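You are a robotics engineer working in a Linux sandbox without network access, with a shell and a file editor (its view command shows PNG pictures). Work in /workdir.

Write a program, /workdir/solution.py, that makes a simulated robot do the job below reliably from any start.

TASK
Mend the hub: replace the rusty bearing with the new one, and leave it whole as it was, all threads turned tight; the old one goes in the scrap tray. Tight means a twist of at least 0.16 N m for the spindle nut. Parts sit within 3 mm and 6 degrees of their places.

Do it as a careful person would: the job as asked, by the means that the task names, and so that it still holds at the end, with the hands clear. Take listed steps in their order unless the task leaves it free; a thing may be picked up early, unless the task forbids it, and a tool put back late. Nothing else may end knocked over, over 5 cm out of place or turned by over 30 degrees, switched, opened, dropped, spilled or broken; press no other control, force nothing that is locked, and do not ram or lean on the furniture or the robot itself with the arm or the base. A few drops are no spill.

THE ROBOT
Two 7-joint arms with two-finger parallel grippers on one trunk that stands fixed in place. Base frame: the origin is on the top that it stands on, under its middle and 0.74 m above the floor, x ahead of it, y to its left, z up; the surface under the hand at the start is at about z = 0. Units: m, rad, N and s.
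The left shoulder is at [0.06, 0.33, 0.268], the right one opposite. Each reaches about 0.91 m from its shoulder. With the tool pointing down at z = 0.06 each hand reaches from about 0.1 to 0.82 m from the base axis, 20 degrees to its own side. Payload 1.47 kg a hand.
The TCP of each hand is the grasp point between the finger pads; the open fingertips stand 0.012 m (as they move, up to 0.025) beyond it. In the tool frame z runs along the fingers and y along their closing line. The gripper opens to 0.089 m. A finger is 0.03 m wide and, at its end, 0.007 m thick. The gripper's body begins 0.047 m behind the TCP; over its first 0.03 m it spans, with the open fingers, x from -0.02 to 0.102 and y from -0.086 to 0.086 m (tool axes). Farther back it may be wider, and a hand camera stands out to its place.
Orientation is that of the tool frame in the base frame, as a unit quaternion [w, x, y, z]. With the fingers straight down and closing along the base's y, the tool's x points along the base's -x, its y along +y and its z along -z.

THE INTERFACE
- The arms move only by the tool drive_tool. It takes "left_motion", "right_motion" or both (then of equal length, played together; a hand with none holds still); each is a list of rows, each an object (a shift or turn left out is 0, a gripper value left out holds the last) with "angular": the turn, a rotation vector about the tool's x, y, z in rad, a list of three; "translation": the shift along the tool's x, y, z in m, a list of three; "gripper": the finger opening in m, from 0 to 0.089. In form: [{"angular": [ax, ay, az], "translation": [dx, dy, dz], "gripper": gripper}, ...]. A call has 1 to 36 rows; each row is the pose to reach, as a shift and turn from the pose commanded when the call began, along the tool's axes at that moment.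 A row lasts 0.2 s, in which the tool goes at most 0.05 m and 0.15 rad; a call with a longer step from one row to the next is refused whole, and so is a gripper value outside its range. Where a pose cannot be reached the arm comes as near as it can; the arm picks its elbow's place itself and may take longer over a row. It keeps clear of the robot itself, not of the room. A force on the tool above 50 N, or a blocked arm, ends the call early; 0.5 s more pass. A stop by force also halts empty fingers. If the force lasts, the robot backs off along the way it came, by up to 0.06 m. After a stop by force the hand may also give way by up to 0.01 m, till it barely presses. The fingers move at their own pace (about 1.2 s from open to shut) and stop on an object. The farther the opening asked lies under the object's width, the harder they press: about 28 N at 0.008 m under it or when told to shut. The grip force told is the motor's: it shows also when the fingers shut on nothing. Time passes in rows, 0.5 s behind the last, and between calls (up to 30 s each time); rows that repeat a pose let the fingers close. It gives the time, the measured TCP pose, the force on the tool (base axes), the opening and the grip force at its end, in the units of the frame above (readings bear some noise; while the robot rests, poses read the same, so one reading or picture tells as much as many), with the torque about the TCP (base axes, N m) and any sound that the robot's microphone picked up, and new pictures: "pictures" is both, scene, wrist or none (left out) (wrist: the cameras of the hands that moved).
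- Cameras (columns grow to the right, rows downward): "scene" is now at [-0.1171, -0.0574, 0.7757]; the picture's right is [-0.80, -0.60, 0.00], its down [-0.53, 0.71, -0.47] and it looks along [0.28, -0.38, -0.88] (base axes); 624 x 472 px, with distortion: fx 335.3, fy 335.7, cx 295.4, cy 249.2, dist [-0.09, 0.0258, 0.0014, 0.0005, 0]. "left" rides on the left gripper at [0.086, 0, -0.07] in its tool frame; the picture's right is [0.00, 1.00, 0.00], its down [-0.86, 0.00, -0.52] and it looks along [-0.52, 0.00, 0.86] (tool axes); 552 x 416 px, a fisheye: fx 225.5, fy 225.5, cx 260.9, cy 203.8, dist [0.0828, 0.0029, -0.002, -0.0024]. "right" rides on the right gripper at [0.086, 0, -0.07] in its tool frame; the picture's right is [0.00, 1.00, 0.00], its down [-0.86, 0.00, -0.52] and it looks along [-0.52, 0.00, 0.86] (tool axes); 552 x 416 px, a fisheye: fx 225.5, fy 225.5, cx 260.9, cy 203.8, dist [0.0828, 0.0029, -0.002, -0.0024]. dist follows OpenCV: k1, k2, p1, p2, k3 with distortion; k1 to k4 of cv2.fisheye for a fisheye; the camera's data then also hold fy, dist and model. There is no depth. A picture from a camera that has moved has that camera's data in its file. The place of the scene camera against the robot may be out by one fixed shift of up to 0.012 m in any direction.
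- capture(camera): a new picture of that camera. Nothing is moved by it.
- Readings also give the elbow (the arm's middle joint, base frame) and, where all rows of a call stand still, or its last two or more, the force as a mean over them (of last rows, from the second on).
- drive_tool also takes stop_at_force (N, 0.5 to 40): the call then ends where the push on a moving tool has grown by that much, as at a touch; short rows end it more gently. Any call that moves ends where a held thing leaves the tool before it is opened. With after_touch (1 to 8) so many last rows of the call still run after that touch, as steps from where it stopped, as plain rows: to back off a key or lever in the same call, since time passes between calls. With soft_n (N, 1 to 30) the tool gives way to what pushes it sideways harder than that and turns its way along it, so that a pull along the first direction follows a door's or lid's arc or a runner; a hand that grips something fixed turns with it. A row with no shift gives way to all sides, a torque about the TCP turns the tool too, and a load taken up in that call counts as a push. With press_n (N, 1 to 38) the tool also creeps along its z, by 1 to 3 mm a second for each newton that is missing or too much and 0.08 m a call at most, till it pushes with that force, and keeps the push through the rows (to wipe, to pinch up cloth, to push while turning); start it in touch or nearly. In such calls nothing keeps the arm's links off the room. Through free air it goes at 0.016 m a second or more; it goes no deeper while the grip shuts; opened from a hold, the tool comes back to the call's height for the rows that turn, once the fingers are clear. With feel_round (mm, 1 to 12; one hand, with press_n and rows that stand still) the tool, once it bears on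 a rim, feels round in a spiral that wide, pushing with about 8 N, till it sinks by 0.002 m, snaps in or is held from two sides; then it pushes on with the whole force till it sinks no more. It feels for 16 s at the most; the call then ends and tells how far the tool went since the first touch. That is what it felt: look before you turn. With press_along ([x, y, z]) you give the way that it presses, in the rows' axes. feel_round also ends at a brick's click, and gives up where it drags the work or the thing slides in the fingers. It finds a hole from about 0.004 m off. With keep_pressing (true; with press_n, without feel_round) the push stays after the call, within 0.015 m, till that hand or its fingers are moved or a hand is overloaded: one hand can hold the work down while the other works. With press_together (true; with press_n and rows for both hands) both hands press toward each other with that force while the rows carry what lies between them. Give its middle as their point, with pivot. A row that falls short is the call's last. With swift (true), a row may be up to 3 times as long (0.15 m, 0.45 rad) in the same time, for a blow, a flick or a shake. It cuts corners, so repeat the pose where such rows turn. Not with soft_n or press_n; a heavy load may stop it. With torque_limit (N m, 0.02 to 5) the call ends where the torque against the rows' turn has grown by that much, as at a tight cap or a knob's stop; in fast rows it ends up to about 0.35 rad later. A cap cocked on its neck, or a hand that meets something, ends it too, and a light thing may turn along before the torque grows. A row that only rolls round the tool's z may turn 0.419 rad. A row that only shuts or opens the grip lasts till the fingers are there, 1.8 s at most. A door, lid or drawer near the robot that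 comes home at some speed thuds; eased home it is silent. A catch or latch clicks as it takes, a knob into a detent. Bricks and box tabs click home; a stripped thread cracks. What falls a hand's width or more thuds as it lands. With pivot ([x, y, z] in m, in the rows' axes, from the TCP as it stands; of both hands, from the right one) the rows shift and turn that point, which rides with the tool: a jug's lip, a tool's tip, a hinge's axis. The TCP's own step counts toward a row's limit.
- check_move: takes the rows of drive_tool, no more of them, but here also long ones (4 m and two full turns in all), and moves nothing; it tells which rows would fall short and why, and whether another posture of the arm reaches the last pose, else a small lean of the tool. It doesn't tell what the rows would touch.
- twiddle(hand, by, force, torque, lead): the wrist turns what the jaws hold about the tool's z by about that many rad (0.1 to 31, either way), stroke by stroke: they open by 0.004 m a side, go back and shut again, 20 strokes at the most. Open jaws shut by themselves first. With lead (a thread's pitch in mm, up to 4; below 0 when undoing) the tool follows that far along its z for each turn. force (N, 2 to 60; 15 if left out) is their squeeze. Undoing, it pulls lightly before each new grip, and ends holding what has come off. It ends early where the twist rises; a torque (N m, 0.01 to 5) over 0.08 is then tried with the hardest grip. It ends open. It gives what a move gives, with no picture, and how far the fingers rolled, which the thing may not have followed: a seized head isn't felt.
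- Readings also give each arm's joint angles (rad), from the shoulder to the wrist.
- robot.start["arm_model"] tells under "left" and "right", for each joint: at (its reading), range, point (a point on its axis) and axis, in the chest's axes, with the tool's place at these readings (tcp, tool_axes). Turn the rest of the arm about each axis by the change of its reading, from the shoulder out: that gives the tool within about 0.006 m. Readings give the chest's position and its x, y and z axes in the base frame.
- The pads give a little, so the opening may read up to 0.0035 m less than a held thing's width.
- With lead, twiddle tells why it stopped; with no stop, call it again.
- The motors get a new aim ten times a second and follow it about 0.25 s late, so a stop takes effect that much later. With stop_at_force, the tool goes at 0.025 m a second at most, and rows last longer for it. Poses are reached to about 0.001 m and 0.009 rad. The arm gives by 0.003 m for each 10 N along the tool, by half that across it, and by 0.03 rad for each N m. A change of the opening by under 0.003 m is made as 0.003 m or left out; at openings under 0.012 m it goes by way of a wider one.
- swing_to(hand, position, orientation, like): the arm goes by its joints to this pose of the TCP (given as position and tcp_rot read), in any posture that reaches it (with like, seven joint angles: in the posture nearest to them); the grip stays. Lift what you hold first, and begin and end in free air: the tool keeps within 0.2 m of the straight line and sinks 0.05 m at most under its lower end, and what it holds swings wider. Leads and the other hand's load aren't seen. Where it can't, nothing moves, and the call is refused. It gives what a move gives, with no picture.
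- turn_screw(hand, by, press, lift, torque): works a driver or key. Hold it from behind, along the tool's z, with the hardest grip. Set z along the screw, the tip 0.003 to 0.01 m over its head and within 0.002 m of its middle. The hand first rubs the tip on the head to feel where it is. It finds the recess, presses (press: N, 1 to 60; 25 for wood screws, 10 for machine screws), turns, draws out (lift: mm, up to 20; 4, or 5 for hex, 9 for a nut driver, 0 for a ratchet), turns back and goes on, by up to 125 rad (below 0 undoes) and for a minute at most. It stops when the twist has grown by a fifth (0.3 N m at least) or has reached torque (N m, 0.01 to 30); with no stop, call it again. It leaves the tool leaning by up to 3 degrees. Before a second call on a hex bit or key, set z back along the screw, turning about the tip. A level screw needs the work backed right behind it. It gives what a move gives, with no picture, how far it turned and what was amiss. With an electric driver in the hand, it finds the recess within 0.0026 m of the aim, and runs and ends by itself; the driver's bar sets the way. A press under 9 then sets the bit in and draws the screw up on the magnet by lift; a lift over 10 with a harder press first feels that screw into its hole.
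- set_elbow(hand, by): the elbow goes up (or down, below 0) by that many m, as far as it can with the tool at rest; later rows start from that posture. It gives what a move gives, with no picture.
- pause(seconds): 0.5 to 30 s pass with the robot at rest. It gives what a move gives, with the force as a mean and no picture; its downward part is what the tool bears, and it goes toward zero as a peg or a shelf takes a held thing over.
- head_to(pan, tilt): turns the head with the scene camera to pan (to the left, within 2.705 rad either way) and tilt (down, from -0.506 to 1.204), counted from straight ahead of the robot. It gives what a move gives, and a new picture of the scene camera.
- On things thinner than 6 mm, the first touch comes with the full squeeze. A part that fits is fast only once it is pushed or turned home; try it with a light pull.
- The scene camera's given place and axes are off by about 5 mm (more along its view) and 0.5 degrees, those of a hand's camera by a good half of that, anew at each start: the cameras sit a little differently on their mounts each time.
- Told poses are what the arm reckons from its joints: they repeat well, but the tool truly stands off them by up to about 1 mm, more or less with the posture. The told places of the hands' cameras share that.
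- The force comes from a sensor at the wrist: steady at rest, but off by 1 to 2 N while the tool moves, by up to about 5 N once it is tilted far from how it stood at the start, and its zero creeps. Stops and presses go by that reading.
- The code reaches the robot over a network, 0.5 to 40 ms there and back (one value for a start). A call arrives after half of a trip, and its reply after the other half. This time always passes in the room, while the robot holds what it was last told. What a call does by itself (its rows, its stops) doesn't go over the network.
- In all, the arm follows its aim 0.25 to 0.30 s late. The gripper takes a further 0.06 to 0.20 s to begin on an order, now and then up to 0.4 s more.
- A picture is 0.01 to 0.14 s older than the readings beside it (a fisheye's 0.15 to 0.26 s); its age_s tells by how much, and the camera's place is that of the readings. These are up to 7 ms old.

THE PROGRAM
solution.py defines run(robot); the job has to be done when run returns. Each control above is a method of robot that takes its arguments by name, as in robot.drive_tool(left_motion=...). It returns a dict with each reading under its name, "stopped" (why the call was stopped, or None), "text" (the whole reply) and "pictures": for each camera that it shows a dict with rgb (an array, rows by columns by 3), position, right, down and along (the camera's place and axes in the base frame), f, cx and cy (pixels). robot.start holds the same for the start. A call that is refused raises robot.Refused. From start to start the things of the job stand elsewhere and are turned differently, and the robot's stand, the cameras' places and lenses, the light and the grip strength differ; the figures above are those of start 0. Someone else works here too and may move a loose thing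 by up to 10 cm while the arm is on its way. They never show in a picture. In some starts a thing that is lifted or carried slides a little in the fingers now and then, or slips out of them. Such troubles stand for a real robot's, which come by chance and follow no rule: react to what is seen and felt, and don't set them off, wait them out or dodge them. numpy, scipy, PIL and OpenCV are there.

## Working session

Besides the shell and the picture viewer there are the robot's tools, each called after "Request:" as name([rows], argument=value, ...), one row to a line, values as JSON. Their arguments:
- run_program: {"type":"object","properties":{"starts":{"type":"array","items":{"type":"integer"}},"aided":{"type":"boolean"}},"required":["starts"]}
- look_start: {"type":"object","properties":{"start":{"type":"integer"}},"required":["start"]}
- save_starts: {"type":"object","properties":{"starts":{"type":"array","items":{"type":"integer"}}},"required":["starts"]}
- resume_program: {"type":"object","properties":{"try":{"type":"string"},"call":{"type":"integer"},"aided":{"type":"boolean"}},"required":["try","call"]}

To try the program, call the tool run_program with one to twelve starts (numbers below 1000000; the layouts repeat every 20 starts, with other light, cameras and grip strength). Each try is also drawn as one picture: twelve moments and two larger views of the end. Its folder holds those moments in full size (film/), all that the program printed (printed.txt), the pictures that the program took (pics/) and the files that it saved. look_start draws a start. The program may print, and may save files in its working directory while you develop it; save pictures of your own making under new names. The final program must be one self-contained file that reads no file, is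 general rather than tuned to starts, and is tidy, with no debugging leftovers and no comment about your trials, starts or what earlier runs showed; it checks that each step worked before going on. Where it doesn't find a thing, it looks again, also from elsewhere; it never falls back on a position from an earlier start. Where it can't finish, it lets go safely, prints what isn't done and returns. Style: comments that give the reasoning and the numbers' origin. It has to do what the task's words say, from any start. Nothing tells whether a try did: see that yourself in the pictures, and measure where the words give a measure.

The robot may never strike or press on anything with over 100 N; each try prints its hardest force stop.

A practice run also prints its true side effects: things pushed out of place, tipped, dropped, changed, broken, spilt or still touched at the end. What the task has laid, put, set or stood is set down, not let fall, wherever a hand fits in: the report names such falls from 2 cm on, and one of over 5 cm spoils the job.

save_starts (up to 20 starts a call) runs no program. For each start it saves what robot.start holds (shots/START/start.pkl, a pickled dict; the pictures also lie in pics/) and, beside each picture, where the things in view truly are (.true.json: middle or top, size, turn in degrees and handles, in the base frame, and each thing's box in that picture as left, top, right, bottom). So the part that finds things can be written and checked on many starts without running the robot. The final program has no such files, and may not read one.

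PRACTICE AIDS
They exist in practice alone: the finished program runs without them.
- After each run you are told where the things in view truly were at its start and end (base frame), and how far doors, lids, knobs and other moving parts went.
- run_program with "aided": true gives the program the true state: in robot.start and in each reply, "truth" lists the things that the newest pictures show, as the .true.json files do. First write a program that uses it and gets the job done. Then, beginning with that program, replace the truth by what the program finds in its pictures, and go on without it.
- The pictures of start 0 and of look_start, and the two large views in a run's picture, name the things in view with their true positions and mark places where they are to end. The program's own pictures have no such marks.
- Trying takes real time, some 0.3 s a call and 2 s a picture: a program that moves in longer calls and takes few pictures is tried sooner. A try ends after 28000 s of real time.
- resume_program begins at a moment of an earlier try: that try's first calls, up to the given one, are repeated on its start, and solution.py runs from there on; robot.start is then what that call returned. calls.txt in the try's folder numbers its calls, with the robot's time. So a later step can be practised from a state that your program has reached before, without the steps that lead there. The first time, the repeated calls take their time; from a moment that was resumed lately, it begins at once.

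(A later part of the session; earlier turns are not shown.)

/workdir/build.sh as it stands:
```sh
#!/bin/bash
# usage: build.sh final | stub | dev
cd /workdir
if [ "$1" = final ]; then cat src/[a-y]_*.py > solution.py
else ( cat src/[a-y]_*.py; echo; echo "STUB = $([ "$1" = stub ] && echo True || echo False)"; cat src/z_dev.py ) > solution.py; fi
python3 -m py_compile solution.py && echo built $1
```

```bash
cd /workdir; cat src/b_motion.py
```

```text
# ---------------------------------------------------------------------------------------------
# What is known of the bench
# ---------------------------------------------------------------------------------------------

# Gaps that the arms keep: about twice the error of what is known of each obstacle.
GAP_PART, GAP_LEAFLET, GAP_TRUNK = 0.004, 0.014, 0.010
GAP_ARM = 0.024     # the controller keeps two links 0.024 to 0.033 m apart, as these spheres measure it
GAP_COLUMN = 0.139  # and it keeps a wrist's axis 0.135 m from the other arm's upright part
GAP_JOINT = 0.2     # nearer to a joint's limit the arm swings its elbow about
STRETCHED = 0.35    # the elbow's angle when the arm is at its longest
AMPLE = 0.02        # more room than this beyond those gaps makes a move no better


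def beyond(first, second):
    """Distance from a solid, given the signed distances from two square sets of its faces."""
    return np.hypot(np.maximum(first, 0), np.maximum(second, 0)) + np.minimum(np.maximum(first, second), 0)


def sphere_gap(centres, radii, others):
    """The least gap between each posture's spheres and some fixed spheres."""
    square = (centres ** 2).sum(-1)[..., None] - 2 * centres @ others[:, :3].T + (others[:, :3] ** 2).sum(-1)
    return ((np.sqrt(np.maximum(square, 0)) - others[:, 3]).min(-1) - radii).min(-1)


def square_gap(points, xy, turn):
    """How far points lie from a square's middle, measured square to its sides."""
    return np.abs(turned(points[..., :2] - xy, -turn)).max(-1)


class Bench:
    def __init__(self):
        self.normals = self.edges = None    # the bench top is where normals @ xy < edges
        self.fence = None                   # how far the arms may go along each normal
        self.hub = self.plate = None        # xy of the spindle, and the turn of its plate
        self.tray = self.leaflet = None     # x, y and turn; the leaflet's is of its front edge
        self.fitted = [RUSTY, *reversed(STACK)]
        self.loose = {}                     # part: xy
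        self.tipped = {}                    # part: its tilt, if it does not stand upright
        self.spin = {}                      # part: a heading that suits the jaws

    def headings(self, part):
        """The headings to grip a loose part with. One that lies on its side is gripped across its axis."""
        return np.array([self.spin[part]]) if 0 < self.tipped.get(part, 0) < 3 else part.headings(self.spin.get(part))

    def inside(self, xy):
        return (self.edges - xy @ self.normals.T).min(-1)

    def bounds(self):
        """The lowest and highest xy of the bench top, with a margin."""
        middles = self.normals * self.edges[:, None]
        corners = middles + np.roll(middles, 1, 0)
        return corners.min(0) - 0.05, corners.max(0) + 0.05

    def floor(self, xy):
        """The height of what a loose part would lie on."""
        return (TRAY_FLOOR * (square_gap(xy, self.tray[:2], self.tray[2]) < TRAY_HALF)
                + PLATE_FACE * (square_gap(xy, self.hub, self.plate) < PLATE_HALF))

    def leaflet_gap(self, points):
        back, along = np.moveaxis(turned(points[..., :2] - self.leaflet[:2], -self.leaflet[2]), -1, 0)
        z, prop = points[..., 2], LEAFLET_DEPTH - LEAFLET_LEAN
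        sheet = (z * LEAFLET_LEAN - back * LEAFLET_TOP) / np.hypot(LEAFLET_LEAN, LEAFLET_TOP)
        rear = (z * prop + (back - LEAFLET_DEPTH) * LEAFLET_TOP) / np.hypot(prop, LEAFLET_TOP)
        return beyond(np.abs(along) - LEAFLET_HALF, np.maximum(np.maximum(sheet, rear), z - LEAFLET_TOP))

    def gap(self, points, skip=()):
        """How far points are from the things on the bench, less the gaps to be kept."""
        xy, z = points[..., :2], points[..., 2]
        gap = self.leaflet_gap(points) - GAP_LEAFLET
        posts = [(at, np.hypot(p.radius, p.height / 2), max(p.height, 2 * p.radius)) if p in self.tipped
                 else (at, p.radius, p.height + TRAY_FLOOR) for p, at in self.loose.items() if p not in skip]
        if self.hub is not None and 'hub' not in skip:
            posts += [(self.hub, 0.016, SPINDLE_TOP), (self.hub, NEW.radius, NEW.seat)]
            posts += [(self.hub, p.radius, p.seat + p.height) for p in self.fitted]
            # To take a part that has fallen on the plate, the fingers must go down to it.
            if not any(self.floor(self.loose[p]) > TRAY_FLOOR for p in skip if p in self.loose):
                gap = np.minimum(gap, beyond(square_gap(xy, self.hub, self.plate) - PLATE_HALF, z - PLATE_TOP) - GAP_PART)
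        for at, radius, top in posts:
            gap = np.minimum(gap, beyond(norm(xy - at) - radius, z - top) - GAP_PART)
        if self.tray is not None:
            wall = np.abs(square_gap(xy, self.tray[:2], self.tray[2]) - (TRAY_HALF - 0.0035)) - 0.0035
            gap = np.minimum(gap, beyond(wall, z - TRAY_TOP) - GAP_PART)
        return gap

    def room(self, centres, radii, skip=()):
        """How much room each posture's spheres have."""
        gap = np.minimum(self.gap(centres, skip), (self.fence - centres[..., :2] @ self.normals.T).min(-1))
        # The bench top is only a limit: fingers do touch it.
        return np.where(centres[..., 2] - radii < -0.004, -1.0, gap - radii).min(-1)

    def floor_gap(self, xy, skip=()):
        """How far places on the bench top are from its edges and from all that stands on it."""
        points = np.concatenate([xy, np.zeros(xy.shape[:-1] + (1,))], -1)
        gaps = [self.gap(points, skip), self.inside(xy) - 0.01, norm(xy[..., None, :] - FEET).min(-1) - FOOT_RADIUS]
        if self.tray is not None:
            gaps.append(square_gap(xy, self.tray[:2], self.tray[2]) - TRAY_HALF)
        return np.minimum.reduce(gaps)


# ---------------------------------------------------------------------------------------------
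# Moving an arm
# ---------------------------------------------------------------------------------------------

ROW_SHIFT, ROW_TURN, CALL_ROWS = 0.04, 0.14, 36     # a little under drive_tool's limits
LEG = 9     # steps in which a route's rise and descent are checked: 3 cm at most


class Arm:
    def __init__(self, robot, name, bench):
        self.robot, self.name, self.bench = robot, name, bench
        self.chain = Chain(robot.start['arm_model'][name], np.array(robot.start['chest position']))
        self.other = None       # the other arm
        self.grip = None        # what the hand holds
        self.rests = None       # postures in which it is out of the other's way, best first
        self.shyness = GAP_ARM  # grows when the controller turns out to want more
        self.read(robot.start)
        self.aim = self.tcp, self.axes      # the commanded pose, which rows count from

    # ----- readings -----

    def read(self, reply):
        def value(key):
            return np.array(reply[f'{self.name}_{key}'])
        self.tcp, self.q = value('position'), value('joint angles')
        self.axes = Rotation.from_quat(np.roll(value('tcp_rot'), -1)).as_matrix()
        self.force, self.torque, self.width = value('force'), value('torque'), float(value('grip_width'))
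        self.heard = ' '.join(line for line in reply['text'].splitlines() if line.startswith('heard'))

    @property
    def pose(self):
        return pose_of(self.tcp, self.axes)

    def body(self, q=None):
        """The whole arm as [x, y, z, radius] spheres."""
        centres, radii = self.chain.spheres(self.q if q is None else q, hand_spheres(self.width))
        return np.c_[centres, radii]

    # ----- planning -----

    def room(self, q, opening=None, grip=None, skip=(), others=None):
        """The room that postures leave, up to AMPLE. Below zero they must not be taken."""
        others = self.other.body() if others is None else others
        hand = hand_spheres(self.width if opening is None else opening)
        centres, radii = self.chain.spheres(q, hand if grip is None else np.r_[hand, grip.spheres()])
        link = np.r_[self.chain.link_of, np.full(len(radii) - len(self.chain.link_of), 7)]
        moving, inner, outer = link >= 2, link <= 2, link >= 5
        room = self.bench.room(centres[..., moving, :], radii[moving], skip)
        trunk, other = (sphere_gap(centres[..., moving, :], radii[moving], fixed) for fixed in (TRUNK, others))
        own = norm(centres[..., outer, None, :] - centres[..., None, inner, :]) - radii[outer, None] - radii[inner]
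        joints = np.minimum(np.minimum(q - self.chain.low, self.chain.high - q).min(-1), q[..., 3] - STRETCHED) - GAP_JOINT
        column = norm(centres[..., link == 6, :2][..., -3:, :] - self.other.chain.base).min(-1) - GAP_COLUMN + GAP_ARM
        terms = [room, trunk - GAP_TRUNK, (np.minimum.reduce([other, column, own.min((-1, -2))]) - self.shyness) * 0.6, joints * 0.06]
        self.terms = terms
        return np.minimum(np.minimum.reduce(terms), AMPLE)

    def rate(self, poses, rise, **how):
        """The room for the hand at each pose and straight above it up to rise, with the other arm at rest."""
        q, miss = self.chain.posture(lifted(poses[..., None, :], np.linspace(0, rise, 2 + int(rise / 0.035))))
        room = self.room(q, others=self.other.body(self.other.rests[0]), **how)
        return np.where(miss < 0.0005, room, -1.0).min(-1)

    def best(self, poses, rise, near=None, **how):
        """The three roomiest of some poses; of equal ones those nearest to a heading, or to the present one."""
        room = self.rate(poses, rise, **how)
        order = np.argsort(0.001 * np.abs(wrap(poses[:, 3] - (self.pose[3] if near is None else near))) - room)[:3]
        if room[order[0]] < 0:
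            raise Trouble(f'the {self.name} hand has no room at {poses[0, :2].round(3)}')
        return poses[order[room[order] >= max(0, room[order[0]] - 0.006)]]

    def routes(self, goals, height):
        """Ways to each goal: up to a height, across (straight or in a bow) and down."""
        start, goals = self.pose, goals.copy()
        # Turn the way that keeps the last joint from its limit.
        swept = wrap(bearing_of(goals[:, :2] - self.chain.base) - bearing_of(start[:2] - self.chain.base))
        rolled = self.chain.side * (self.q[6] - self.chain.posture(goals)[0][:, 6])
        goals[:, 3] += 2 * np.pi * np.round((start[3] + swept + rolled - goals[:, 3]) / (2 * np.pi))
        far = np.abs(goals - start).max(0)
        along = np.linspace(0, 1, 3 + int(max(np.hypot(*far[:2]) / 0.018, far[3:].max() / 0.12)))[:, None]
        routes, index = [], []
        for bow in (0, 0.2, -0.2, 0.45, -0.45) if np.hypot(*far[:2]) > 0.08 else (0,):
            for i, goal in enumerate(goals):
                across = start + along * (goal - start)
                across[:, :2] += bow * np.sin(np.pi * along) * turned(goal[:2] - start[:2], np.pi / 2)
                across[:, 2] = max(height, goal[2])
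                routes.append(np.r_[np.linspace(start, across[0], LEG, endpoint=False), across,
                                    np.linspace(across[-1], goal, LEG + 1)[1:]])
                index.append(i)
        return np.array(routes), np.array(index)

    def follow(self, routes):
        """The postures that the arm will take along routes from where it is, and whether it can follow."""
        q, postures, follows = np.tile(self.q, (len(routes), 1)), [], True
        for step in routes.swapaxes(0, 1):
            before, (q, miss) = q, self.chain.solve(q, step, 3)
            follows &= (miss < 0.001) & (np.abs(q - before).max(-1) < 0.6)
            postures.append(q)
        return np.stack(postures, 1), follows

    def plan(self, goals, depth, opening, skip):
        """The lowest roomy route to one of the goals that ends near the plain posture and lets the hand
        sink by depth. Gives the route and the goal's index, or None."""
        wide = self.width if self.grip or opening is None else max(self.width, opening)
        cramped = min(0.0, float(self.room(self.q, wide, self.grip)))
        sinking = np.linspace(0, depth, 2 + int(depth / 0.03))[:, None] * [0, 0, -1, 0, 0]
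        plain, low = self.chain.posture(goals)[0], goals[:, 2].min()
        best, best_score = None, -0.001
        for height in [low] + [z for z in (0.10, 0.14, 0.19, 0.25, 0.33) if z > low + 0.015]:
            routes, index = self.routes(goals, height)
            steps = routes.shape[1]
            q, follows = self.follow(np.concatenate([routes, routes[:, -1:] + sinking], 1))
            follows &= np.abs(q[:, steps] - plain[index]).max(-1) < 0.5
            room = np.c_[self.room(q[:, :steps], wide, self.grip), self.room(q[:, steps:], opening, self.grip, skip)]
            # The hand has to get out of wherever it is.
            room[:, :LEG] = np.where(np.abs(routes[:, :LEG, 2] - self.tcp[2]) < 0.02, AMPLE, room[:, :LEG] - cramped)
            score = np.where(follows, room.min(1), -1) - 1e-4 * np.arange(len(routes))
            i = score.argmax()
            if score[i] > best_score + (0.003 if best else 0):
                best, best_score = (routes[i], index[i]), score[i]
            if best_score > 0.5 * AMPLE:
                break
        return best

    def swing_plan(self, goals, preference=0.5):
        """The postures to swing through to one of some goal postures, the first ones preferred.
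        This is the shortest clear path among postures above both ends and all around the base."""
        ends = [self.pose] + [pose_of(*self.chain.tool_at(q)[:2]) for q in goals[:3]]
        poses = [lifted(end, rise) for end in ends for rise in (0.0, 0.05, 0.11, 0.2)]
        poses += [[*(self.chain.base + reach * unit(toward)), z, toward + roll, 0] for toward in np.arange(-2.8, 3, 0.4)
                  for reach, z in ((0.3, 0.25), (0.48, 0.22), (0.22, 0.35), (0.4, 0.42)) for roll in (0, 1.6, -1.6)]
        between, miss = self.chain.posture(np.array(poses))
        nodes = np.r_[[self.q], goals, between[(miss < 0.0005) & (self.room(between, grip=self.grip) > 0)]]
        cramped = np.minimum(0, self.room(nodes, grip=self.grip))
        lengths = 0.5 + norm((nodes[:, None] - nodes) * [1, 1, 1, 0.7, 0.4, 0.4, 0.2])
        lengths[:, cramped < -0.003] = np.inf
        checked = np.zeros(lengths.shape, bool)
        for _ in range(400):
            cost, before = dijkstra(lengths, indices=0, return_predecessors=True)
            path = [1 + np.argmin(cost[1:1 + len(goals)] + preference * np.arange(len(goals)))]
            if np.isinf(cost[path[0]]):
                break
            while path[0]:
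                path.insert(0, before[path[0]])
            legs = [(a, b) for a, b in zip(path, path[1:]) if not checked[a, b]]
            if not legs:
                return nodes[path[1:]], path[-1] - 1
            for a, b in legs:
                share = np.linspace(0, 1, 4 + int(lengths[a, b] / 0.06))
                room = self.room(nodes[a] + share[:, None] * (nodes[b] - nodes[a]), grip=self.grip)
                checked[a, b] = checked[b, a] = True
                if (room < np.interp(share, [0, 0.3, 0.7, 1], [cramped[a], 0, 0, cramped[b]]) - 0.001).any():
                    lengths[a, b] = lengths[b, a] = np.inf
        raise Trouble(f'the {self.name} arm finds no clear way')

    # ----- driving -----

    def take_in(self, reply, aim):
        """Read the reply to a move toward an aim, and raise what went wrong. Gives why the move was stopped."""
        self.read(reply)
        stopped, short = reply['stopped'] or '', 'out of reach' in reply['text']
        self.aim = (self.tcp, self.axes) if stopped or short else aim
        if self.grip and (self.width < self.grip.part.width - 0.007 or 'left the tool' in stopped):
            part, self.grip = self.grip.part, None
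            raise Dropped(part)
        if short:
            self.shyness += 0.003 * ('would meet' in reply['text'])
            raise Trouble(f'the {self.name} arm fell short of its aim')
        if stopped and 'asked' not in stopped and 'left the tool' not in stopped:
            raise Trouble(f'the {self.name} arm was {stopped}')
        return stopped

    def drive(self, poses, **options):
        """Play one row for each (tcp, axes) or (tcp, axes, opening). True if a touch or a twist ended it."""
        for first in range(0, len(poses), CALL_ROWS):
            chunk, (origin, frame) = poses[first:first + CALL_ROWS], self.aim
            rows = [dict(translation=((pose[0] - origin) @ frame).tolist(), angular=rotvec(frame.T @ pose[1]).tolist(),
                         **({'gripper': float(pose[2])} if len(pose) > 2 else {})) for pose in chunk]
            stopped = self.take_in(self.robot.drive_tool(**{f'{self.name}_motion': rows}, **options), chunk[-1][:2])
            # 'A held thing left the tool' is also said when bare fingertips come off what they pressed on.
            if 'asked' in stopped or (stopped and self.line_to(*chunk[-1][:2], **options)):
                return True
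        return False

    def line_to(self, tcp, axes, step=ROW_SHIFT, turn=ROW_TURN, hold=0, **options):
        origin, frame = self.aim
        vector = rotvec(frame.T @ axes)
        count = max(1, int(np.ceil(max(norm(tcp - origin) / step, norm(vector) / turn))))
        poses = [(origin + (tcp - origin) * t, frame @ rotation(vector * t)) for t in np.arange(1, count + 1) / count]
        return self.drive(poses + poses[-1:] * hold, **options)

    def line(self, pose, **options):
        """Go straight to a pose."""
        return self.line_to(pose[:3], hand_axes(pose[3], pose[4]), **options)

    def jaws(self, opening):
        self.drive([(*self.aim, opening)])

    def close(self, grip):
        """Close the jaws with their full force, and check that they are on the part."""
        self.jaws(grip.part.width - 0.012)
        # The pads' give takes up to 3.5 mm off the reading.
        if not -0.0035 < self.width - grip.part.width < 0.0015:
            width = self.width
            self.jaws(grip.opening)
            raise Trouble(f'the jaws closed to {width:.4f} m, which is not the {grip.part.name}')
        self.grip = grip

    def release(self):
        opening, self.grip = self.grip.opening, None
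        self.jaws(opening)

    def travel(self, goals, depth=0.0, opening=None, skip=()):
        """Go clear of everything to one of the goals, from which the hand must be able to sink by depth
        with that opening. Gives the goal that it went to."""
        plan = self.plan(goals, depth, opening, skip)
        if plan is None:
            postures, index = self.swing_plan(self.chain.posture(goals)[0])
            self.swing(postures)
            plan = goals[[index] * (2 * LEG + 1)], index
        route, index = plan
        # Equal rows along each leg, and one more at its end so that the corner is not cut.
        poses, pace = [], 0.7 if self.grip else 1.0
        for leg in route[:LEG + 1], route[LEG:-LEG], route[-LEG - 1:]:
            steps = np.diff(leg, axis=0)
            time = np.r_[0, np.cumsum(np.maximum(norm(steps[:, :3]) / ROW_SHIFT, norm(steps[:, 3:]) / ROW_TURN))] / pace
            if time[-1] > 0.05:
                at = np.r_[np.linspace(0, time[-1], 1 + int(np.ceil(time[-1])))[1:], time[-1]]
                poses += list(np.stack([np.interp(at, time, column) for column in leg.T], -1))
        jaws = () if opening is None or self.grip else (opening,)
        self.drive([(p[:3], hand_axes(p[3], p[4]), *jaws) for p in poses or route[-1:]])
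        return goals[index]

    def swing(self, postures):
        """Go through postures by the joints. The controller refuses a piece on which the tool would stray
        from the straight line or a held part would tip; then shorter pieces do."""
        for goal in postures:
            start, done = self.q, 0.0
            piece = 1 / (1 + int(np.abs((goal - start) * [1, 1, 1, 1, 0.5, 0.5, 0.3]).max()))
            while done < 0.999:
                q = start + (goal - start) * min(1.0, done + piece)
                tcp, axes, _ = self.chain.tool_at(q)
                quaternion = np.roll(Rotation.from_matrix(axes).as_quat(), 1)
                try:
                    reply = self.robot.swing_to(hand=self.name, position=tcp.tolist(), orientation=quaternion.tolist(),
                                                like=q.tolist())
                except self.robot.Refused as refusal:
                    if piece < 0.05:
                        raise Trouble(f'the {self.name} arm cannot swing: {refusal}')
                    piece /= 2
                else:
                    self.take_in(reply, (tcp, axes))
                    done += piece

    def choose_rests(self, busy):
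        """Rank folded postures with the hand high up by how clear they keep of the other arm's way to
        the places 'busy'. The upper arm stands upright, so joints 1 and 3 can turn the bulge of the
        shoulder one way and the forearm another."""
        shoulder, forearm = (a.ravel() for a in np.meshgrid(np.arange(-2.7, 2.8, 0.3), np.arange(-2.7, 1.0, 0.3)))
        q = np.tile([0.0, 0, 0, 0.95, 0, np.pi - 0.95, 0], (len(shoulder), 1))
        q[:, 0], q[:, 2] = shoulder, forearm - shoulder
        q = q[self.room(q, others=self.other.body()[:4]) > 0.005]
        if not len(q):
            raise Trouble(f'the {self.name} arm has no place to rest')
        centres, radii = self.chain.spheres(q, hand_spheres(self.width))
        way = np.linspace(self.other.chain.base, busy, 6).reshape(-1, 2)
        gap = norm(centres[:, :, None, :2] - way).min(-1) - radii
        cost = np.exp(-gap / 0.07)[:, 6:].sum(1) + 0.01 * np.abs(q - self.q)[:, [0, 2]].sum(1)
        self.rests = q[np.argsort(cost)[:12]]

    def rest(self):
        """Get out of the other arm's way."""
        if np.abs(self.rests[0] - self.q).max() > 0.1:
            postures, index = self.swing_plan(self.rests, preference=10.0)
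            self.swing(postures)
            self.rests = np.roll(self.rests, -index, 0)

    # ----- working along the vertical -----

    def touch(self, pose, rise, step=0.002, force=2.5):
        """Go slowly to a pose lifted by rise. True if something was touched on the way."""
        return self.line(lifted(pose, rise), step=step, stop_at_force=force)

    def strain(self, pose, way, zero):
        """Push down (way 1) or pull up (way -1) along the vertical of a pose, by 4 N more at each step,
        and yield the force after each. A loaded arm also sags sideways and tips, which would jam a close
        fit: that much is asked for the other way, and the hand gives way to what side force is left."""
        give, xy, z = self.chain.give(self.q), pose[:2], self.aim[0][2]
        while True:
            load = self.force - zero
            ahead = load[2] + 2.5 * way if abs(load[2]) > 1.5 else 0.0
            xy = np.clip(xy + 0.0001 * load[:2], pose[:2] - 0.003, pose[:2] + 0.003)
            z -= 4.0 * way * give[2]
            self.drive([(np.r_[xy - give[:2] * ahead, z], rotation(-give[3:] * ahead) @ hand_axes(pose[3], pose[4]))] * 2)
            yield way * (self.force[2] - zero[2])

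    def wring(self, pose, push, angle, spiral=0.0):
        """Turn the held part to and fro about its upright axis, under a light push. While it turns, friction
        acts along the turn, so a ring that would wedge under a straight push sinks. A spiral adds a circle
        of that radius, to find a hole."""
        axes = hand_axes(pose[3], pose[4])
        lever = axes @ self.grip.foot
        foot = np.r_[pose[:2], self.tcp[2] - push * self.chain.give(self.q)[2]] + lever
        poses = []
        for phase in np.arange(1, 9) * np.pi / 4:
            turn = rotation(UP * angle * np.sin(phase))
            poses.append((foot + np.r_[unit(phase), 0] * spiral * (phase < 6) - turn @ lever, turn @ axes))
        self.drive(poses)

    def ease(self, pose):
        """Take the load off after strain(), staying where the hand has got to."""
        self.line(np.r_[self.tcp, pose[3:]], step=0.01)
```

```bash
cd /workdir; python dev/log.py 032_start111 360 410 2>&1 | cut -c1-200; cat dev/resume.py; cat src/z_dev.py
```

```text
360 check_top>wrapped>rise_of capture
361 fetch>pick>travel r [65.1 153.3 107.2] h45 l0 F [-0.6 -0.2 -0.5] Tz 0.00 w70.0   
362 fetch>pick r [65.5 153.2 107.2] h45 l0 F [-0.5 -0.3 -0.4] Tz 0.00 w70.0   
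363 fetch>pick capture
364 fetch>pick r [64.3 154.2 94.6] h45 l0 F [-0.6 -0.3 -0.2] Tz 0.00 w70.0   
365 fetch>pick>touch r [63.9 154.6 67.3] h45 l0 F [-0.5 -0.5 -0.2] Tz 0.00 w70.0   
366 fetch>pick r [64.0 154.1 62.0] h45 l0 F [-0.2 0.0 0.1] Tz 0.00 w70.0   
367 fetch>pick>close r [64.2 154.0 62.0] h45 l0 F [0.7 1.0 -0.1] Tz 0.00 w56.0   
368 fetch>pick r [64.8 153.7 82.3] h45 l0 F [-0.5 -0.2 -6.6] Tz 0.00 w56.0   
369 put_on>over_spindle>travel>swing r [234.2 117.2 219.7] h68 l0 F [-0.2 -0.1 -6.1] Tz 0.00 w56.0   
370 put_on>over_spindle>travel>swing r [220.0 246.1 193.8] h90 l0 F [-0.9 0.4 -6.1] Tz 0.00 w56.0   
371 put_on>over_spindle>travel r [220.8 244.9 194.2] h90 l0 F [-0.3 -0.3 -6.1] Tz 0.00 w56.0   
372 put_on>wrapped>check_grip r [220.9 244.9 194.1] h90 l0 F [-0.3 -0.1 -6.0] Tz 0.00 w56.0   
373 put_on>wrapped>check_grip capture
374 put_on r [221.1 245.3 182.7] h90 l0 F [-0.3 -0.8 -6.6] Tz 0.00 w56.0   
375 put_on>slide_on>touch r [220.6 245.6 110.7] h90 l0 F [-0.5 0.1 -6.2] Tz 0.00 w56.0   
376 put_on>slide_on>touch r [221.1 245.0 90.2] h90 l0 F [0.2 -0.1 -6.0] Tz 0.00 w56.0 STOP  
377 put_on>release r [221.2 245.2 90.4] h90 l0 F [-0.4 -0.3 0.1] Tz 0.00 w69.7   
378 put_on r [221.2 245.2 182.7] h90 l0 F [-0.3 -0.2 -0.7] Tz 0.00 w69.7   
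379 press_home r [220.2 245.9 156.4] h45 l-0 F [-0.2 -0.1 0.1] Tz 0.01 w69.7   
380 press_home r [220.3 245.9 157.6] h45 l-0 F [-0.1 0.1 0.1] Tz 0.00 w42.8   
381 press_home r [220.4 246.5 142.3] h45 l-0 F [-0.3 -0.3 -0.2] Tz 0.00 w42.8   
382 press_home>touch r [220.9 246.6 117.5] h45 l-0 F [-0.2 0.1 0.5] Tz 0.00 w42.8 STOP  
383 press_home>strain r [220.1 246.0 115.8] h45 l0 F [-0.4 0.4 1.7] Tz 0.00 w42.8   
384 press_home>strain r [220.2 245.8 115.4] h45 l0 F [-0.8 -0.7 5.9] Tz -0.01 w43.1   
385 press_home>strain r [220.6 245.0 114.5] h45 l-0 F [-0.2 -0.9 8.4] Tz 0.00 w43.7   
386 press_home>strain r [220.3 245.1 111.4] h45 l0 F [-0.2 -0.3 7.3] Tz 0.05 w43.7   
387 press_home>strain r [220.1 245.6 111.3] h45 l0 F [-0.7 0.6 11.3] Tz 0.03 w42.0   
388 press_home>strain r [219.4 246.0 111.5] h45 l0 F [-0.5 -2.3 2.9] Tz -0.07 w41.7 stopped in row 2 (right hand): the held thing left the tool; the comma  
389 press_home>strain r [220.7 245.7 107.9] h45 l0 F [-0.2 -0.9 10.3] Tz 0.00 w45.1   
390 press_home>strain r [220.7 246.5 107.8] h45 l-0 F [-1.0 0.3 2.6] Tz 0.00 w44.5 stopped in row 2 (right hand): the held thing left the tool; the comma  
391 press_home>strain r [220.8 246.2 107.3] h45 l0 F [-0.8 -0.2 13.9] Tz -0.04 w44.8   
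392 press_home>strain r [220.8 245.8 107.2] h45 l0 F [-1.3 -2.0 18.5] Tz -0.01 w45.1   
393 press_home>strain r [220.9 245.7 107.1] h45 l-0 F [-1.1 0.2 21.1] Tz -0.01 w45.1   
394 press_home>ease r [217.8 248.2 111.7] h45 l-0 F [-0.4 -0.7 -0.6] Tz 0.00 w43.1 stopped in row 2 (right hand): the held thing left the tool; the comma  
395 press_home>ease r [220.4 246.2 110.4] h45 l-0 F [-2.0 -2.1 5.2] Tz -0.03 w43.7   
396 press_home r [221.4 245.8 157.6] h45 l-0 F [-0.3 -0.6 -0.3] Tz 0.00 w43.1   
397 fetch>pick>use>rest>swing r [432.2 88.7 380.0] h26 l-11 F [0.1 -0.5 -1.1] Tz 0.02 w43.1   
398 fetch>pick>use>rest>swing r [478.8 -185.6 551.1] h4 l-13 F [0.1 -0.4 0.3] Tz 0.01 w43.1   
399 fetch>pick>use>rest>swing r [405.4 -437.3 576.7] h-17 l-0 F [-0.6 -0.3 -0.1] Tz 0.01 w43.1   
400 fetch>pick>travel>swing l [186.5 723.5 389.5] h77 l14 F [-0.1 -0.1 0.2] Tz 0.00 w88.8   
401 fetch>pick>travel>swing l [348.2 540.9 250.9] h52 l19 F [-0.4 0.0 0.2] Tz 0.01 w88.8   
402 fetch>pick>travel>swing l [303.0 344.8 112.7] h30 l20 F [-0.5 0.1 -0.1] Tz 0.04 w88.8   
403 fetch>pick>travel l [303.0 345.2 112.7] h30 l20 F [-0.2 0.2 0.0] Tz 0.03 w52.9   
404 fetch>pick r [405.5 -436.9 576.4] h-17 l0 F [-0.2 -0.4 -0.3] Tz 0.01 w43.1   
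405 fetch>pick capture
406 fetch>pick>travel l [302.1 348.3 112.5] h30 l20 F [-0.4 -0.2 0.1] Tz 0.01 w52.9   
407 fetch>pick r [405.5 -436.9 576.4] h-17 l0 F [-0.2 -0.3 -0.3] Tz 0.01 w43.1   
408 fetch>pick capture
409 fetch>pick l [302.1 348.3 55.7] h30 l20 F [-0.4 0.0 0.0] Tz 0.03 w52.9   
410 fetch>pick>touch l [302.5 348.5 46.4] h30 l20 F [-0.2 0.0 0.3] Tz 0.03 w52.9   
"""usage: resume.py run call experiment.py [stub]: builds solution.py to go on after that call"""
import sys,glob,pickle,subprocess
RUN,call,exp=sys.argv[1],int(sys.argv[2]),sys.argv[3]
subprocess.run(['/workdir/build.sh',sys.argv[4] if len(sys.argv)>4 else 'stub'])
state=None
if call:
    L=pickle.load(open(glob.glob(f'/workdir/runs/*{RUN}')[-1]+'/log.pkl','rb'))['log']
    first=int(sys.argv[5]) if len(sys.argv)>5 else 0     # calls before that run began
    state=L[call-first].get('state')
    if state is None or 'job' not in state:
        exec(open('/workdir/dev/lib.py').read())
        i=int(RUN.split('start')[1]); b=true_bench(i%20); old=[e['state'] for e in L[:call] if 'state' in e][-1]
        P=lambda n:('PART',n); w=[n for n,a in old['arms'].items() if a['grip']][0]
        state=dict(bench=dict(normals=b.normals,edges=b.edges,fence=b.fence,leaflet=b.leaflet,hub=old['hub'],plate=old['plate'],tray=old['tray'],
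            loose={P(k):v for k,v in old['loose'].items()},spin={P(k):v for k,v in old['spin'].items()},fitted=[P(k) for k in old['fitted']]),
            job=dict(worker=('ARM',w),active=('ARM',w),home=np.radians(75),sweep=2.094,studs=old['plate']))
        for n,a in old['arms'].items(): state[n]=dict(rests=a['q'][None],grip=a['grip'] and ('GRIP',*a['grip'],0.063))
open('/workdir/solution.py','a').write(f'\nSAVED = {pickle.dumps(state) if state else None!r}\n'+open(exp).read())


# ================= development only =================
import pickle, time, traceback
NAMES = {CAP: 'grease cap', RETAINER: 'blue nut retainer', NUT: 'spindle nut', WASHER: 'thick spindle washer', OUTER: 'small outer bearing',
         BODY: 'alloy hub body', SPACER: 'copper spacer sleeve', RUSTY: 'rusty bearing', NEW: 'new bearing'}
LOG, TRUTH, STATE = [], {}, {}


def note_truth(reply):
    t = reply.get('truth') or []
    if isinstance(t, dict):
        t = t.get('things', [])
    for thing in t:
        if 'centre' in thing:
            TRUTH[thing['name']] = dict(thing, at=len(LOG))
    return t


def plain(v):
    if isinstance(v, Part):
        return ('PART', v.name)
    if isinstance(v, Arm):
        return ('ARM', v.name)
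    if isinstance(v, Grip):
        return ('GRIP', v.part.name, v.lean, tuple(map(float, v.foot)), v.opening)
        return {plain(k): plain(x) for k, x in v.items()}
    if isinstance(v, (list, tuple, set)):
        return type(v)(plain(x) for x in v)
    return v


def unplain(v, job):
    parts = {p.name: p for p in NAMES}
    if isinstance(v, tuple) and v and isinstance(v[0], str):
        if v[0] == 'PART':
            return parts[v[1]]
        if v[0] == 'ARM':
            return job.arms[v[1] == 'right']
        if v[0] == 'GRIP':
            return Grip(parts[v[1]], *v[2:])
        return {unplain(k, job): unplain(x, job) for k, x in v.items()}
    if isinstance(v, (list, tuple, set)):
        return type(v)(unplain(x, job) for x in v)
    return v


def holders(job):
    return dict(job=job, bench=job.bench, left=job.arms[0], right=job.arms[1], eyes=job.eyes)


def snapshot(job):
    skip = ('robot', 'bench', 'arms', 'eyes', 'chain', 'other', 'sightings')
    return {n: {k: plain(v) for k, v in vars(o).items() if k not in skip} for n, o in holders(job).items()}


def restore(robot, state):
    job = STATE['job'] = Job(robot)
    for n, o in holders(job).items():
        for k, v in state.get(n, {}).items():
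            setattr(o, k, unplain(v, job))
    return job


def show(arm, tag='', zero=None):
    f, t = (arm.force, arm.torque) if zero is None else (arm.force - zero[0], arm.torque - zero[1])
    print(tag, (arm.tcp * 1000).round(1), 'h%.1f l%.1f' % tuple(np.degrees(arm.pose[3:])), 'F', f.round(1), 'T', t.round(2), 'w%.1f' % (arm.width * 1000), arm.heard)


def tell(job, arm, *parts):
    job.eyes.look(arm)
    for p in parts:
        t = TRUTH.get(NAMES[p])
        print('   true', p.name, t and (t['centre'], t['foot_top_z'], t['yaw'], t['tilt'], 'stale' * (t['at'] != len(LOG))))


class Spy:
    def __init__(self, robot):
        self._r, self.start, self.Refused = robot, robot.start, robot.Refused
        note_truth(robot.start)

    def __getattr__(self, name):
        f = getattr(self._r, name)

        def call(**kw):
            where = [fr.name for fr in traceback.extract_stack()[:-1]]
            where = where[where.index('attempt') + 1:] if 'attempt' in where else where[-4:]
            job = STATE.get('job')
            entry = dict(call=name, where=where, step=STATE.get('step'), cpu=time.process_time(),
                         kw={k: ((len(v), v[-1]) if k.endswith('motion') else v) for k, v in kw.items()})
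            if job:
                entry['state'] = snapshot(job)      # as it is before this call
            LOG.append(entry)
            reply = f(**kw)
            entry['reply'] = {k: v for k, v in reply.items() if k != 'pictures'}
            entry['cams'] = {c: {k: v for k, v in p.items() if k != 'rgb'} for c, p in (reply.get('pictures') or {}).items()}
            if entry['cams']:
                note_truth(reply)
            return reply
        return call


def truth_of(part):
    t = TRUTH.get(NAMES[part])
    if t is None:
        raise Trouble(f'no truth for {part.name}')
    if t['at'] != len(LOG):
        print('stale truth', part.name, len(LOG) - t['at'])
    return t


def mm(v):
    return (np.asarray(v) * 1000).round(1).tolist()


def fresh(name):
    t = TRUTH.get(NAMES.get(name, name))
    return t if t and t['at'] == len(LOG) else None


def watch(name):
    def deco(report):
        original = getattr(Eyes, name)

        def wrapped(self, *a, **k):
            before = getattr(a[0], 'grip', None)
            result = original(self, *a, **k)
            report(self, result, before, *a)
            return result
        setattr(Eyes, name, wrapped)
    return deco


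if STUB:
    def locate_hub(self, arm, heading):
        self.study(arm, None, self.bench.hub, HUB_LOOK, heading)
        t = truth_of(BODY)
        self.bench.hub, self.bench.plate = np.array(t['centre'][:2]), np.radians(t['yaw'])
        self.bench.spin[BODY] = np.radians(t['yaw'])

    def look(self, arm):
        self.robot.capture(camera=arm.name)

    def study(self, arm, shape, xy, height, heading):
        self.sightings[arm.name] = []
        for turn in 1.5, -1.5, 0.0:
            poses = np.array([[*xy, height, heading + turn * share, 0] for share in (1, 0.75, 0.5, 0.25)])
            roomy = arm.rate(poses, 0.0) > 0.002
            if roomy.any():
                arm.travel(poses[[roomy.argmax()]], opening=0.089)
                self.look(arm)
        return xy, None

    def spot(self, view, part, xy, least=0):
        t = truth_of(part)
        self.bench.loose[part] = np.array(t['centre'][:2])
        self.bench.spin[part] = np.radians(t['yaw'] + 30 * (part is NUT))
        self.bench.tipped.pop(part, None)
        if t['tilt']:
            self.bench.tipped[part] = round(np.radians(t['tilt']), 2)
        return 0.6

    def spot_tray(self, view):
        t = TRUTH['scrap tray']
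        self.bench.tray = np.r_[t['centre'][:2], np.radians(t['yaw'])]
        return True

    def rise_of(self, arm, part):
        self.look(arm)
        t = truth_of(part)
        self.bench.spin[part] = np.radians(t['yaw'] + 30 * (part is NUT))
        return t['centre'][2] - part.height / 2 - part.seat if norm(t['centre'][:2] - self.bench.hub) < 0.01 else None

    def check_grip(self, arm):
        self.look(arm)

    def review(self, *a, **k):
        pass
    for f in (locate_hub, look, study, spot, spot_tray, rise_of, check_grip, review):
        setattr(Eyes, f.__name__, f)
else:
    @watch('locate_hub')
    def _(self, result, before, arm, heading):
        if t := fresh(BODY):
            print('hub', arm.name, mm(self.bench.hub - t['centre'][:2]))

    @watch('spot')
    def _(self, result, before, view, part, *a):
        t = fresh(part)
        if result < SURE or part in self.bench.tipped or t and (norm(self.bench.loose[part] - t['centre'][:2]) > 0.002 or t['tilt'] > 2):
            print(' ', len(LOG), 'spot', part.name, round(result, 2), self.bench.tipped.get(part, ''), t and (mm(self.bench.loose[part] - t['centre'][:2]), t['tilt']))

    @watch('rise_of')
    def _(self, result, before, arm, part):
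        t = fresh(part)
        true = t and t['centre'][2] - part.height / 2 - part.seat
        if result is None or result > 0.0035 or t and (abs(true) > 0.002 or t['tilt'] > 2):
            print(' ', len(LOG), 'rise', part.name, result and mm(result), t and (mm(true), t['tilt']))

    @watch('check_grip')
    def _(self, result, before, arm):
        part, t = arm.grip.part, fresh(arm.grip.part)
        off = t and (np.array(t['centre']) - [0, 0, part.height / 2] - arm.tcp - arm.axes @ arm.grip.foot) @ hand_axes(arm.pose[3])
        if before != arm.grip or t and (norm(off) > 0.002 or t['tilt'] > 3):
            print(' ', len(LOG), 'grip', part.name, 'by', mm(np.subtract(arm.grip.foot, before.foot)), round(np.degrees(arm.grip.lean - before.lean)), 'left', t and (mm(off), t['tilt']))

_attempt, _run = Job.attempt, run


def attempt(self, step, arguments):
    STATE['job'], STATE['step'] = self, ' '.join([getattr(step, '__name__', '')] + [a.name for a in arguments])
    return _attempt(self, step, arguments)


Job.attempt = attempt


def run(robot):
    try:
        if 'experiment' in globals():
            spy = Spy(robot)
            experiment(restore(spy, pickle.loads(SAVED)) if SAVED else Job(spy), spy)
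        else:
            _run(Spy(robot))
    except Exception:
        print(traceback.format_exc()[-1500:])
    finally:
        last = [e for e in LOG if 'reply' in e]
        print('calls', len(LOG), 'clock', last and last[-1]['reply'].get('clock'), 'cpu %.0f' % time.process_time(), 'step', STATE.get('step'))
        if not STATE.get('mock'):
            pickle.dump(dict(start={k: v for k, v in robot.start.items() if k != 'pictures'}, log=LOG), open('log.pkl', 'wb'))
```

```bash
cd /workdir; cat src/d_eyes.py
```

```text
# ---------------------------------------------------------------------------------------------
# Finding things
# ---------------------------------------------------------------------------------------------

HUB_LOOK = 0.17     # of the TCP for a look at the hub: the fingertips stay 2 cm above the cap
# Outlines score 0.42 to 0.8 on their own part, up to 0.44 half on it, and up to 0.28 on other things.
SEEN, SURE = 0.31, 0.45
MOUNT_ERROR = np.repeat([0.002, 0.004], 3)      # per axis: the 3 mm and 0.3 degrees that a hand's camera may be off
QUARTER = np.radians(np.arange(0, 90, 5))       # the turns that a square thing can have
ANYWHERE, ON_FLOOR = np.eye(3) * 0.004, np.diag([0.004, 0.004, 0.0007])     # how far a fit may shift


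class Eyes:
    def __init__(self, robot, arms, bench):
        self.robot, self.arms, self.bench = robot, arms, bench
        self.mounts = {arm.name: np.zeros(6) for arm in arms}
        self.sightings = {}     # arm's name: those of the one thing that its camera is calibrated on

    def view(self, picture, *mount_and_hand):
        held = [[(*(arm.tcp + arm.axes @ arm.grip.foot + UP * arm.grip.part.height / 2),
                  np.hypot(arm.grip.part.radius, arm.grip.part.height / 2))] for arm in self.arms if arm.grip]
        return View(picture, np.concatenate([TRUNK] + [arm.body() for arm in self.arms] + held), *mount_and_hand)

    def look(self, arm):
        # A picture is up to 0.26 s old, so the hand must have been still for that long.
        arm.read(self.robot.pause(seconds=0.5))
        picture = self.robot.capture(camera=arm.name)['pictures'][arm.name]
        return self.view(picture, self.mounts[arm.name], (arm.tcp, arm.axes, arm.width))

    def sweep(self):
        return [self.view(self.robot.head_to(pan=pan, tilt=1.15)['pictures']['scene']) for pan in (-1.5, -0.75, 0, 0.75, 1.5)]

    def survey(self):
        bench = self.bench
        views = self.sweep()
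        bench.normals, bench.edges = bench_outline(views)
        views += [self.view(picture) for picture in self.robot.start['pictures'].values()]
        top = TopView(views, *bench.bounds())

        def stands(xy, turn):
            prop, *ends = turned(np.array([(LEAFLET_DEPTH / 2, 0), (0, LEAFLET_HALF), (0, -LEAFLET_HALF)]), turn)
            return np.minimum.reduce([bench.inside(xy + prop) - 0.06] + [bench.inside(xy + end) + 0.01 for end in ends]) > 0
        bench.leaflet, _ = top.find(LEAFLET_TEMPLATE, np.radians(np.arange(0, 360, 4)), stands)
        # The bench stands against a wall, which is behind the leaflet.
        bench.fence = bench.edges + np.where(bench.normals @ unit(bench.leaflet[2]) > 0.5, 0.0, 0.2)
        self.survey_tray(views)
        hub, _ = top.find(HUB_TEMPLATE, QUARTER, lambda xy, _: bench.inside(xy) > 0.04)
        bench.hub, bench.plate = hub[:2], hub[2]
        tops = [TopView([view], *bench.bounds(), 0.003) for view in views]
        template = ((GREEN, -1.0, ring(0.0195, 0.016, 16)), (GREEN, 1.0, ring(0.036, 0.01, 16)))
        score = np.where(bench.floor_gap(tops[0].xy) > 0, np.max([top.response(template) for top in tops], 0), -9)
        bench.loose[NEW] = tops[0].xy[np.unravel_index(score.argmax(), score.shape)]

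    def survey_tray(self, views):
        bench = self.bench
        bench.tray, _ = TopView(views, *bench.bounds()).find(TRAY_TEMPLATE, QUARTER, lambda xy, _: bench.inside(xy) > 0.04)

    # ----- calibration -----

    def sight(self, arm, fit):
        """One thing seen from several sides tells both where it is and how the camera sits. Gives its xy."""
        sightings, start = self.sightings[arm.name], np.r_[fit.foot[:2], np.zeros(7)]
        sightings.append(fit.sighting(1.5))
        spread = np.r_[0.02, 0.02, 0.0005, MOUNT_ERROR]

        def misses(amounts):
            foot, mount = np.split(start + spread * amounts, [3])
            return np.concatenate([seen.misses(foot, mount=mount) for seen in sightings])
        found = start + spread * settle(misses, np.zeros(9), np.concatenate([seen.weights for seen in sightings]))
        self.mounts[arm.name] = found[3:]
        return found[:2]

    def study(self, arm, shape, xy, height, heading):
        """Calibrate an arm's camera on a thing near xy, from around a heading. Gives its xy and the last view, if seen."""
        view, self.sightings[arm.name] = None, []
        for turn in 1.5, -1.5, 0.0:
            poses = np.array([[*xy, height, heading + turn * share, 0] for share in (1, 0.75, 0.5, 0.25)])
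            roomy = arm.rate(poses, 0.0) > 0.002
            if roomy.any():
                arm.travel(poses[[roomy.argmax()]], opening=0.089)
                fit = Fit(self.look(arm), shape, [*xy, 0]).search(disc(0.012 if view else 0.028)).refine(ANYWHERE)
                if fit.score > SEEN:
                    xy = self.sight(arm, fit)
                    view, view.camera = fit.view, fit.view.camera.mounted(self.mounts[arm.name])
        return xy, view

    @staticmethod
    def spin_of(part, view, shape, foot, shifts=np.zeros((1, 3))):
        """The heading of a corner of the nut, or of a gap between the wheel studs."""
        spins = np.arange(0, 2 * np.pi / part.fold, 0.07)
        fit = best_fit(Fit(view, shape, foot, spins={part: spin}, only=[part]).search(shifts) for spin in spins)
        return fit.spins[part] + rotvec(fit.refine(ON_FLOOR / 4, [UP * 0.1]).axes)[2]

    # ----- the hub -----

    def locate_hub(self, arm, heading):
        bench, shape = self.bench, Shape(self.bench.fitted, spindle=True)
        bench.hub, view = self.study(arm, shape, bench.hub, HUB_LOOK, heading)
        if view is None:
            raise Trouble('the hub is not where it seemed to be')
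        # The studs stand on the plate's diagonals.
        bench.plate = bench.spin[BODY] = self.spin_of(BODY, view, shape, [*bench.hub, 0])

    def rise_of(self, arm, part):
        """How far above its seat a part is on the spindle, as the topmost one. None if it is not there."""
        bench, view, foot = self.bench, self.look(arm), [*self.bench.hub, 0]
        under = [p for p in bench.fitted if p is not part]
        shape = Shape([*under, part], spindle=True)
        rises = np.outer(np.arange(-0.001, SPINDLE_TOP + 0.004 - part.seat, 0.0005), UP)
        if part is NUT:
            bench.spin[NUT] = self.spin_of(NUT, view, shape, foot, rises)
        rise = Fit(view, shape, foot, spins=bench.spin, only=[part]).search(rises).foot[2]
        # One ring is much like another, so the whole hub is laid over the picture with the part and without.
        # The gain is that of 20 points or more if the part is there, and mostly negative if not.
        with_it, without = (Fit(view, Shape(parts, spindle=True, rise=up), foot, spins=bench.spin).search(disc(0.0012, 0.0004))
                            for parts, up in (([*under, part], rise), (under, 0.0)))
        return rise if with_it.evidence - without.evidence > 14 else None

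    # ----- the hand -----

    def check_grip(self, arm):
        """See whether the held part has slid down or tipped in the fingers, and allow for that."""
        grip, view, across = arm.grip, self.look(arm), arm.axes[:, 1]
        shape, foot, axes = Shape([grip.part]), arm.tcp + arm.axes @ grip.foot, arm.axes @ hand_axes(0.0, grip.lean).T
        pinch, spins = axes[:, 2] * (grip.part.tips + 0.004), {grip.part: 0.0}
        still = Fit(view, shape, foot, axes, spins).refine(np.eye(3) * 0.0004)
        # One picture tells a shift toward the camera badly from a slide; but parts slide along their weight.
        slides = np.outer(np.arange(-0.016, 0.012, 0.0005), UP)
        moved = best_fit(Fit(view, shape, foot + pinch - turn @ pinch, turn @ axes, spins).search(slides)
                         for turn in rotation(np.outer(np.arange(-0.36, 0.37, 0.06), across)))
        moved.refine(np.diag([0.0004, 0.0004, 0.003]), [across * 0.05], moved.foot + moved.axes @ axes.T @ pinch)
        tilt = rotvec(moved.axes @ axes.T) @ across
        # Under a leaning hand the part shows edge-on, and its tilt is less sure.
        if moved.score > max(still.score + 0.04, SEEN) and (abs(moved.foot[2] - foot[2]) > 0.0018 or abs(tilt) > 0.05 + 0.08 * abs(grip.lean)):
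            tilt *= abs(tilt) > 0.05 + 0.08 * abs(grip.lean)
            arm.grip = replace(grip, lean=grip.lean + tilt, foot=tuple((moved.foot - arm.tcp) @ arm.axes * [1, 0, 1]))

    # ----- loose things -----

    def strays(self, views, xy, reach, size, skip=()):
        """Places near xy at which pictures show something of about that size that is not known to be there."""
        bench, top = self.bench, TopView(views, xy - reach, xy + reach, 0.004)
        points = np.dstack([top.xy, np.full(top.xy.shape[:2], 0.008)])
        floor = bench.floor(top.xy)
        colour = np.select([floor == TRAY_FLOOR, floor > TRAY_FLOOR], [YELLOW, RED], GREEN)
        odd, count = np.zeros((2, *floor.shape), np.float32)
        for view in views:
            hues, shown = view.sample(view.hues, points)
            toward = (view.camera.position - points) / (view.camera.position[2] - 0.008)
            gaps = bench.gap(points + np.multiply.outer([0, 0.014, 0.025, 0.04, 0.06, 0.085, 0.11, 0.17, 0.23], toward), skip)
            shown &= (gaps[1:].min(0) > 0) & ((gaps[0] > 0.002) | (floor > TRAY_FLOOR))
            odd += shown * (np.take_along_axis(hues, colour[..., None], -1)[..., 0] < 0.3)
            count += shown
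        on_top = (bench.inside(top.xy) > 0.008) & (norm(top.xy[..., None, :] - FEET).min(-1) > FOOT_RADIUS)
        share = cv2.blur(on_top * odd / np.maximum(count, 1), (int(size / top.cell) | 1,) * 2)
        places = []
        while share.max() > 0.2 and len(places) < 6:
            places.append(top.xy[np.unravel_index(share.argmax(), share.shape)])
            share[norm(top.xy - places[-1]) < 0.7 * size] = 0
        return places

    def lying_at(self, view, part, xy):
        """The best fits of a part that is near xy, however it lies."""
        shape, floor = Shape([part]), self.bench.floor(xy)
        for tilt in np.radians([0, *LYING[part]]):
            fits = []
            for heading in np.radians(np.arange(0, 360, 9)) if 0 < tilt < np.pi else [0.0]:
                axes = rotation(UP * heading) @ rotation([0, tilt, 0])
                foot = np.r_[xy, floor + part.middle(tilt)] - axes[:, 2] * part.height / 2
                fits.append(Fit(view, shape, foot, axes).search(disc(0.008 + 0.5 * part.radius, 0.0012)))
            for fit in sorted(fits, key=lambda fit: -fit.score)[:3]:
                yield fit.refine(ON_FLOOR, [UP * 0.1], fit.foot + fit.axes[:, 2] * part.height / 2)

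    def spot(self, view, part, xy, least=SEEN):
        """Find a loose part in a hand's picture, at xy or around. Gives the likeness, or 0 if it is under 'least'."""
        bench, shape = self.bench, Shape([part])

        def likeness(fit):
            middle = fit.foot[:2] + fit.axes[:2, 2] * part.height / 2
            taken = any(norm(middle - at) < 0.015 for other, at in bench.loose.items() if other is not part)
            return fit.likeness(part) * (not taken) - 0.02 * (fit.axes[2, 2] < 0.9)
        fit = Fit(view, shape, [*xy, bench.floor(xy)]).search(disc(0.016)).refine(ON_FLOOR)
        if likeness(fit) < SURE or part in bench.tipped:
            places = [xy] + self.strays([view], xy, 0.2, 2 * part.radius, skip=(part,))
            fit = max([fit, *(other for place in places for other in self.lying_at(view, part, place))], key=likeness)
        found = likeness(fit)
        if found < least:
            return 0.0
        bench.tipped.pop(part, None)
        if fit.axes[2, 2] < 0.9:
            bench.tipped[part], bench.spin[part] = round(np.arccos(max(fit.axes[2, 2], -1)), 2), bearing_of(fit.axes[:, 2])
        elif part.fold:
            bench.spin[part] = self.spin_of(part, view, shape, fit.foot)
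            fit = Fit(view, shape, fit.foot, spins=bench.spin).refine(ON_FLOOR)
        bench.loose[part] = fit.foot[:2] + fit.axes[:2, 2] * part.height / 2
        return found

    def spot_tray(self, view):
        """Find the tray in a hand's picture, at its place or around. Gives whether it was found."""
        tray = self.bench.tray
        guess, _ = TopView([view], tray[:2] - 0.22, tray[:2] + 0.22).find(TRAY_TEMPLATE, QUARTER, lambda xy, _: True)
        fit = best_fit(Fit(view, TrayShape, [*at[:2], 0], rotation(UP * (at[2] + turn))).search(disc(0.012, 0.0012))
                       for at in (tray, guess) for turn in np.arange(-0.15, 0.16, 0.03)).refine(ON_FLOOR, [UP * 0.05])
        hues, shown = view.sample(view.hues, fit.foot + square(0.045, 0.015) @ fit.axes.T)
        if fit.score < SURE or fit.shown < 0.4 or np.mean(hues[:, YELLOW] > 0.2) < 0.3:
            return False
        self.bench.tray = np.r_[fit.foot[:2], bearing_of(fit.axes[:, 0])]
        return True

    def review(self, view, xy, skip=()):
        """If something unknown shows near xy, someone has moved a thing: see which."""
        bench = self.bench
        if any(norm(place - xy) < 0.1 for place in self.strays([view], xy, 0.13, 0.04)):
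            if norm(bench.tray[:2] - xy) < 0.27:
                self.spot_tray(view)
            for part in [p for p, at in bench.loose.items() if norm(at - xy) < 0.2 and p not in skip]:
                self.spot(view, part, bench.loose[part], SURE)
```

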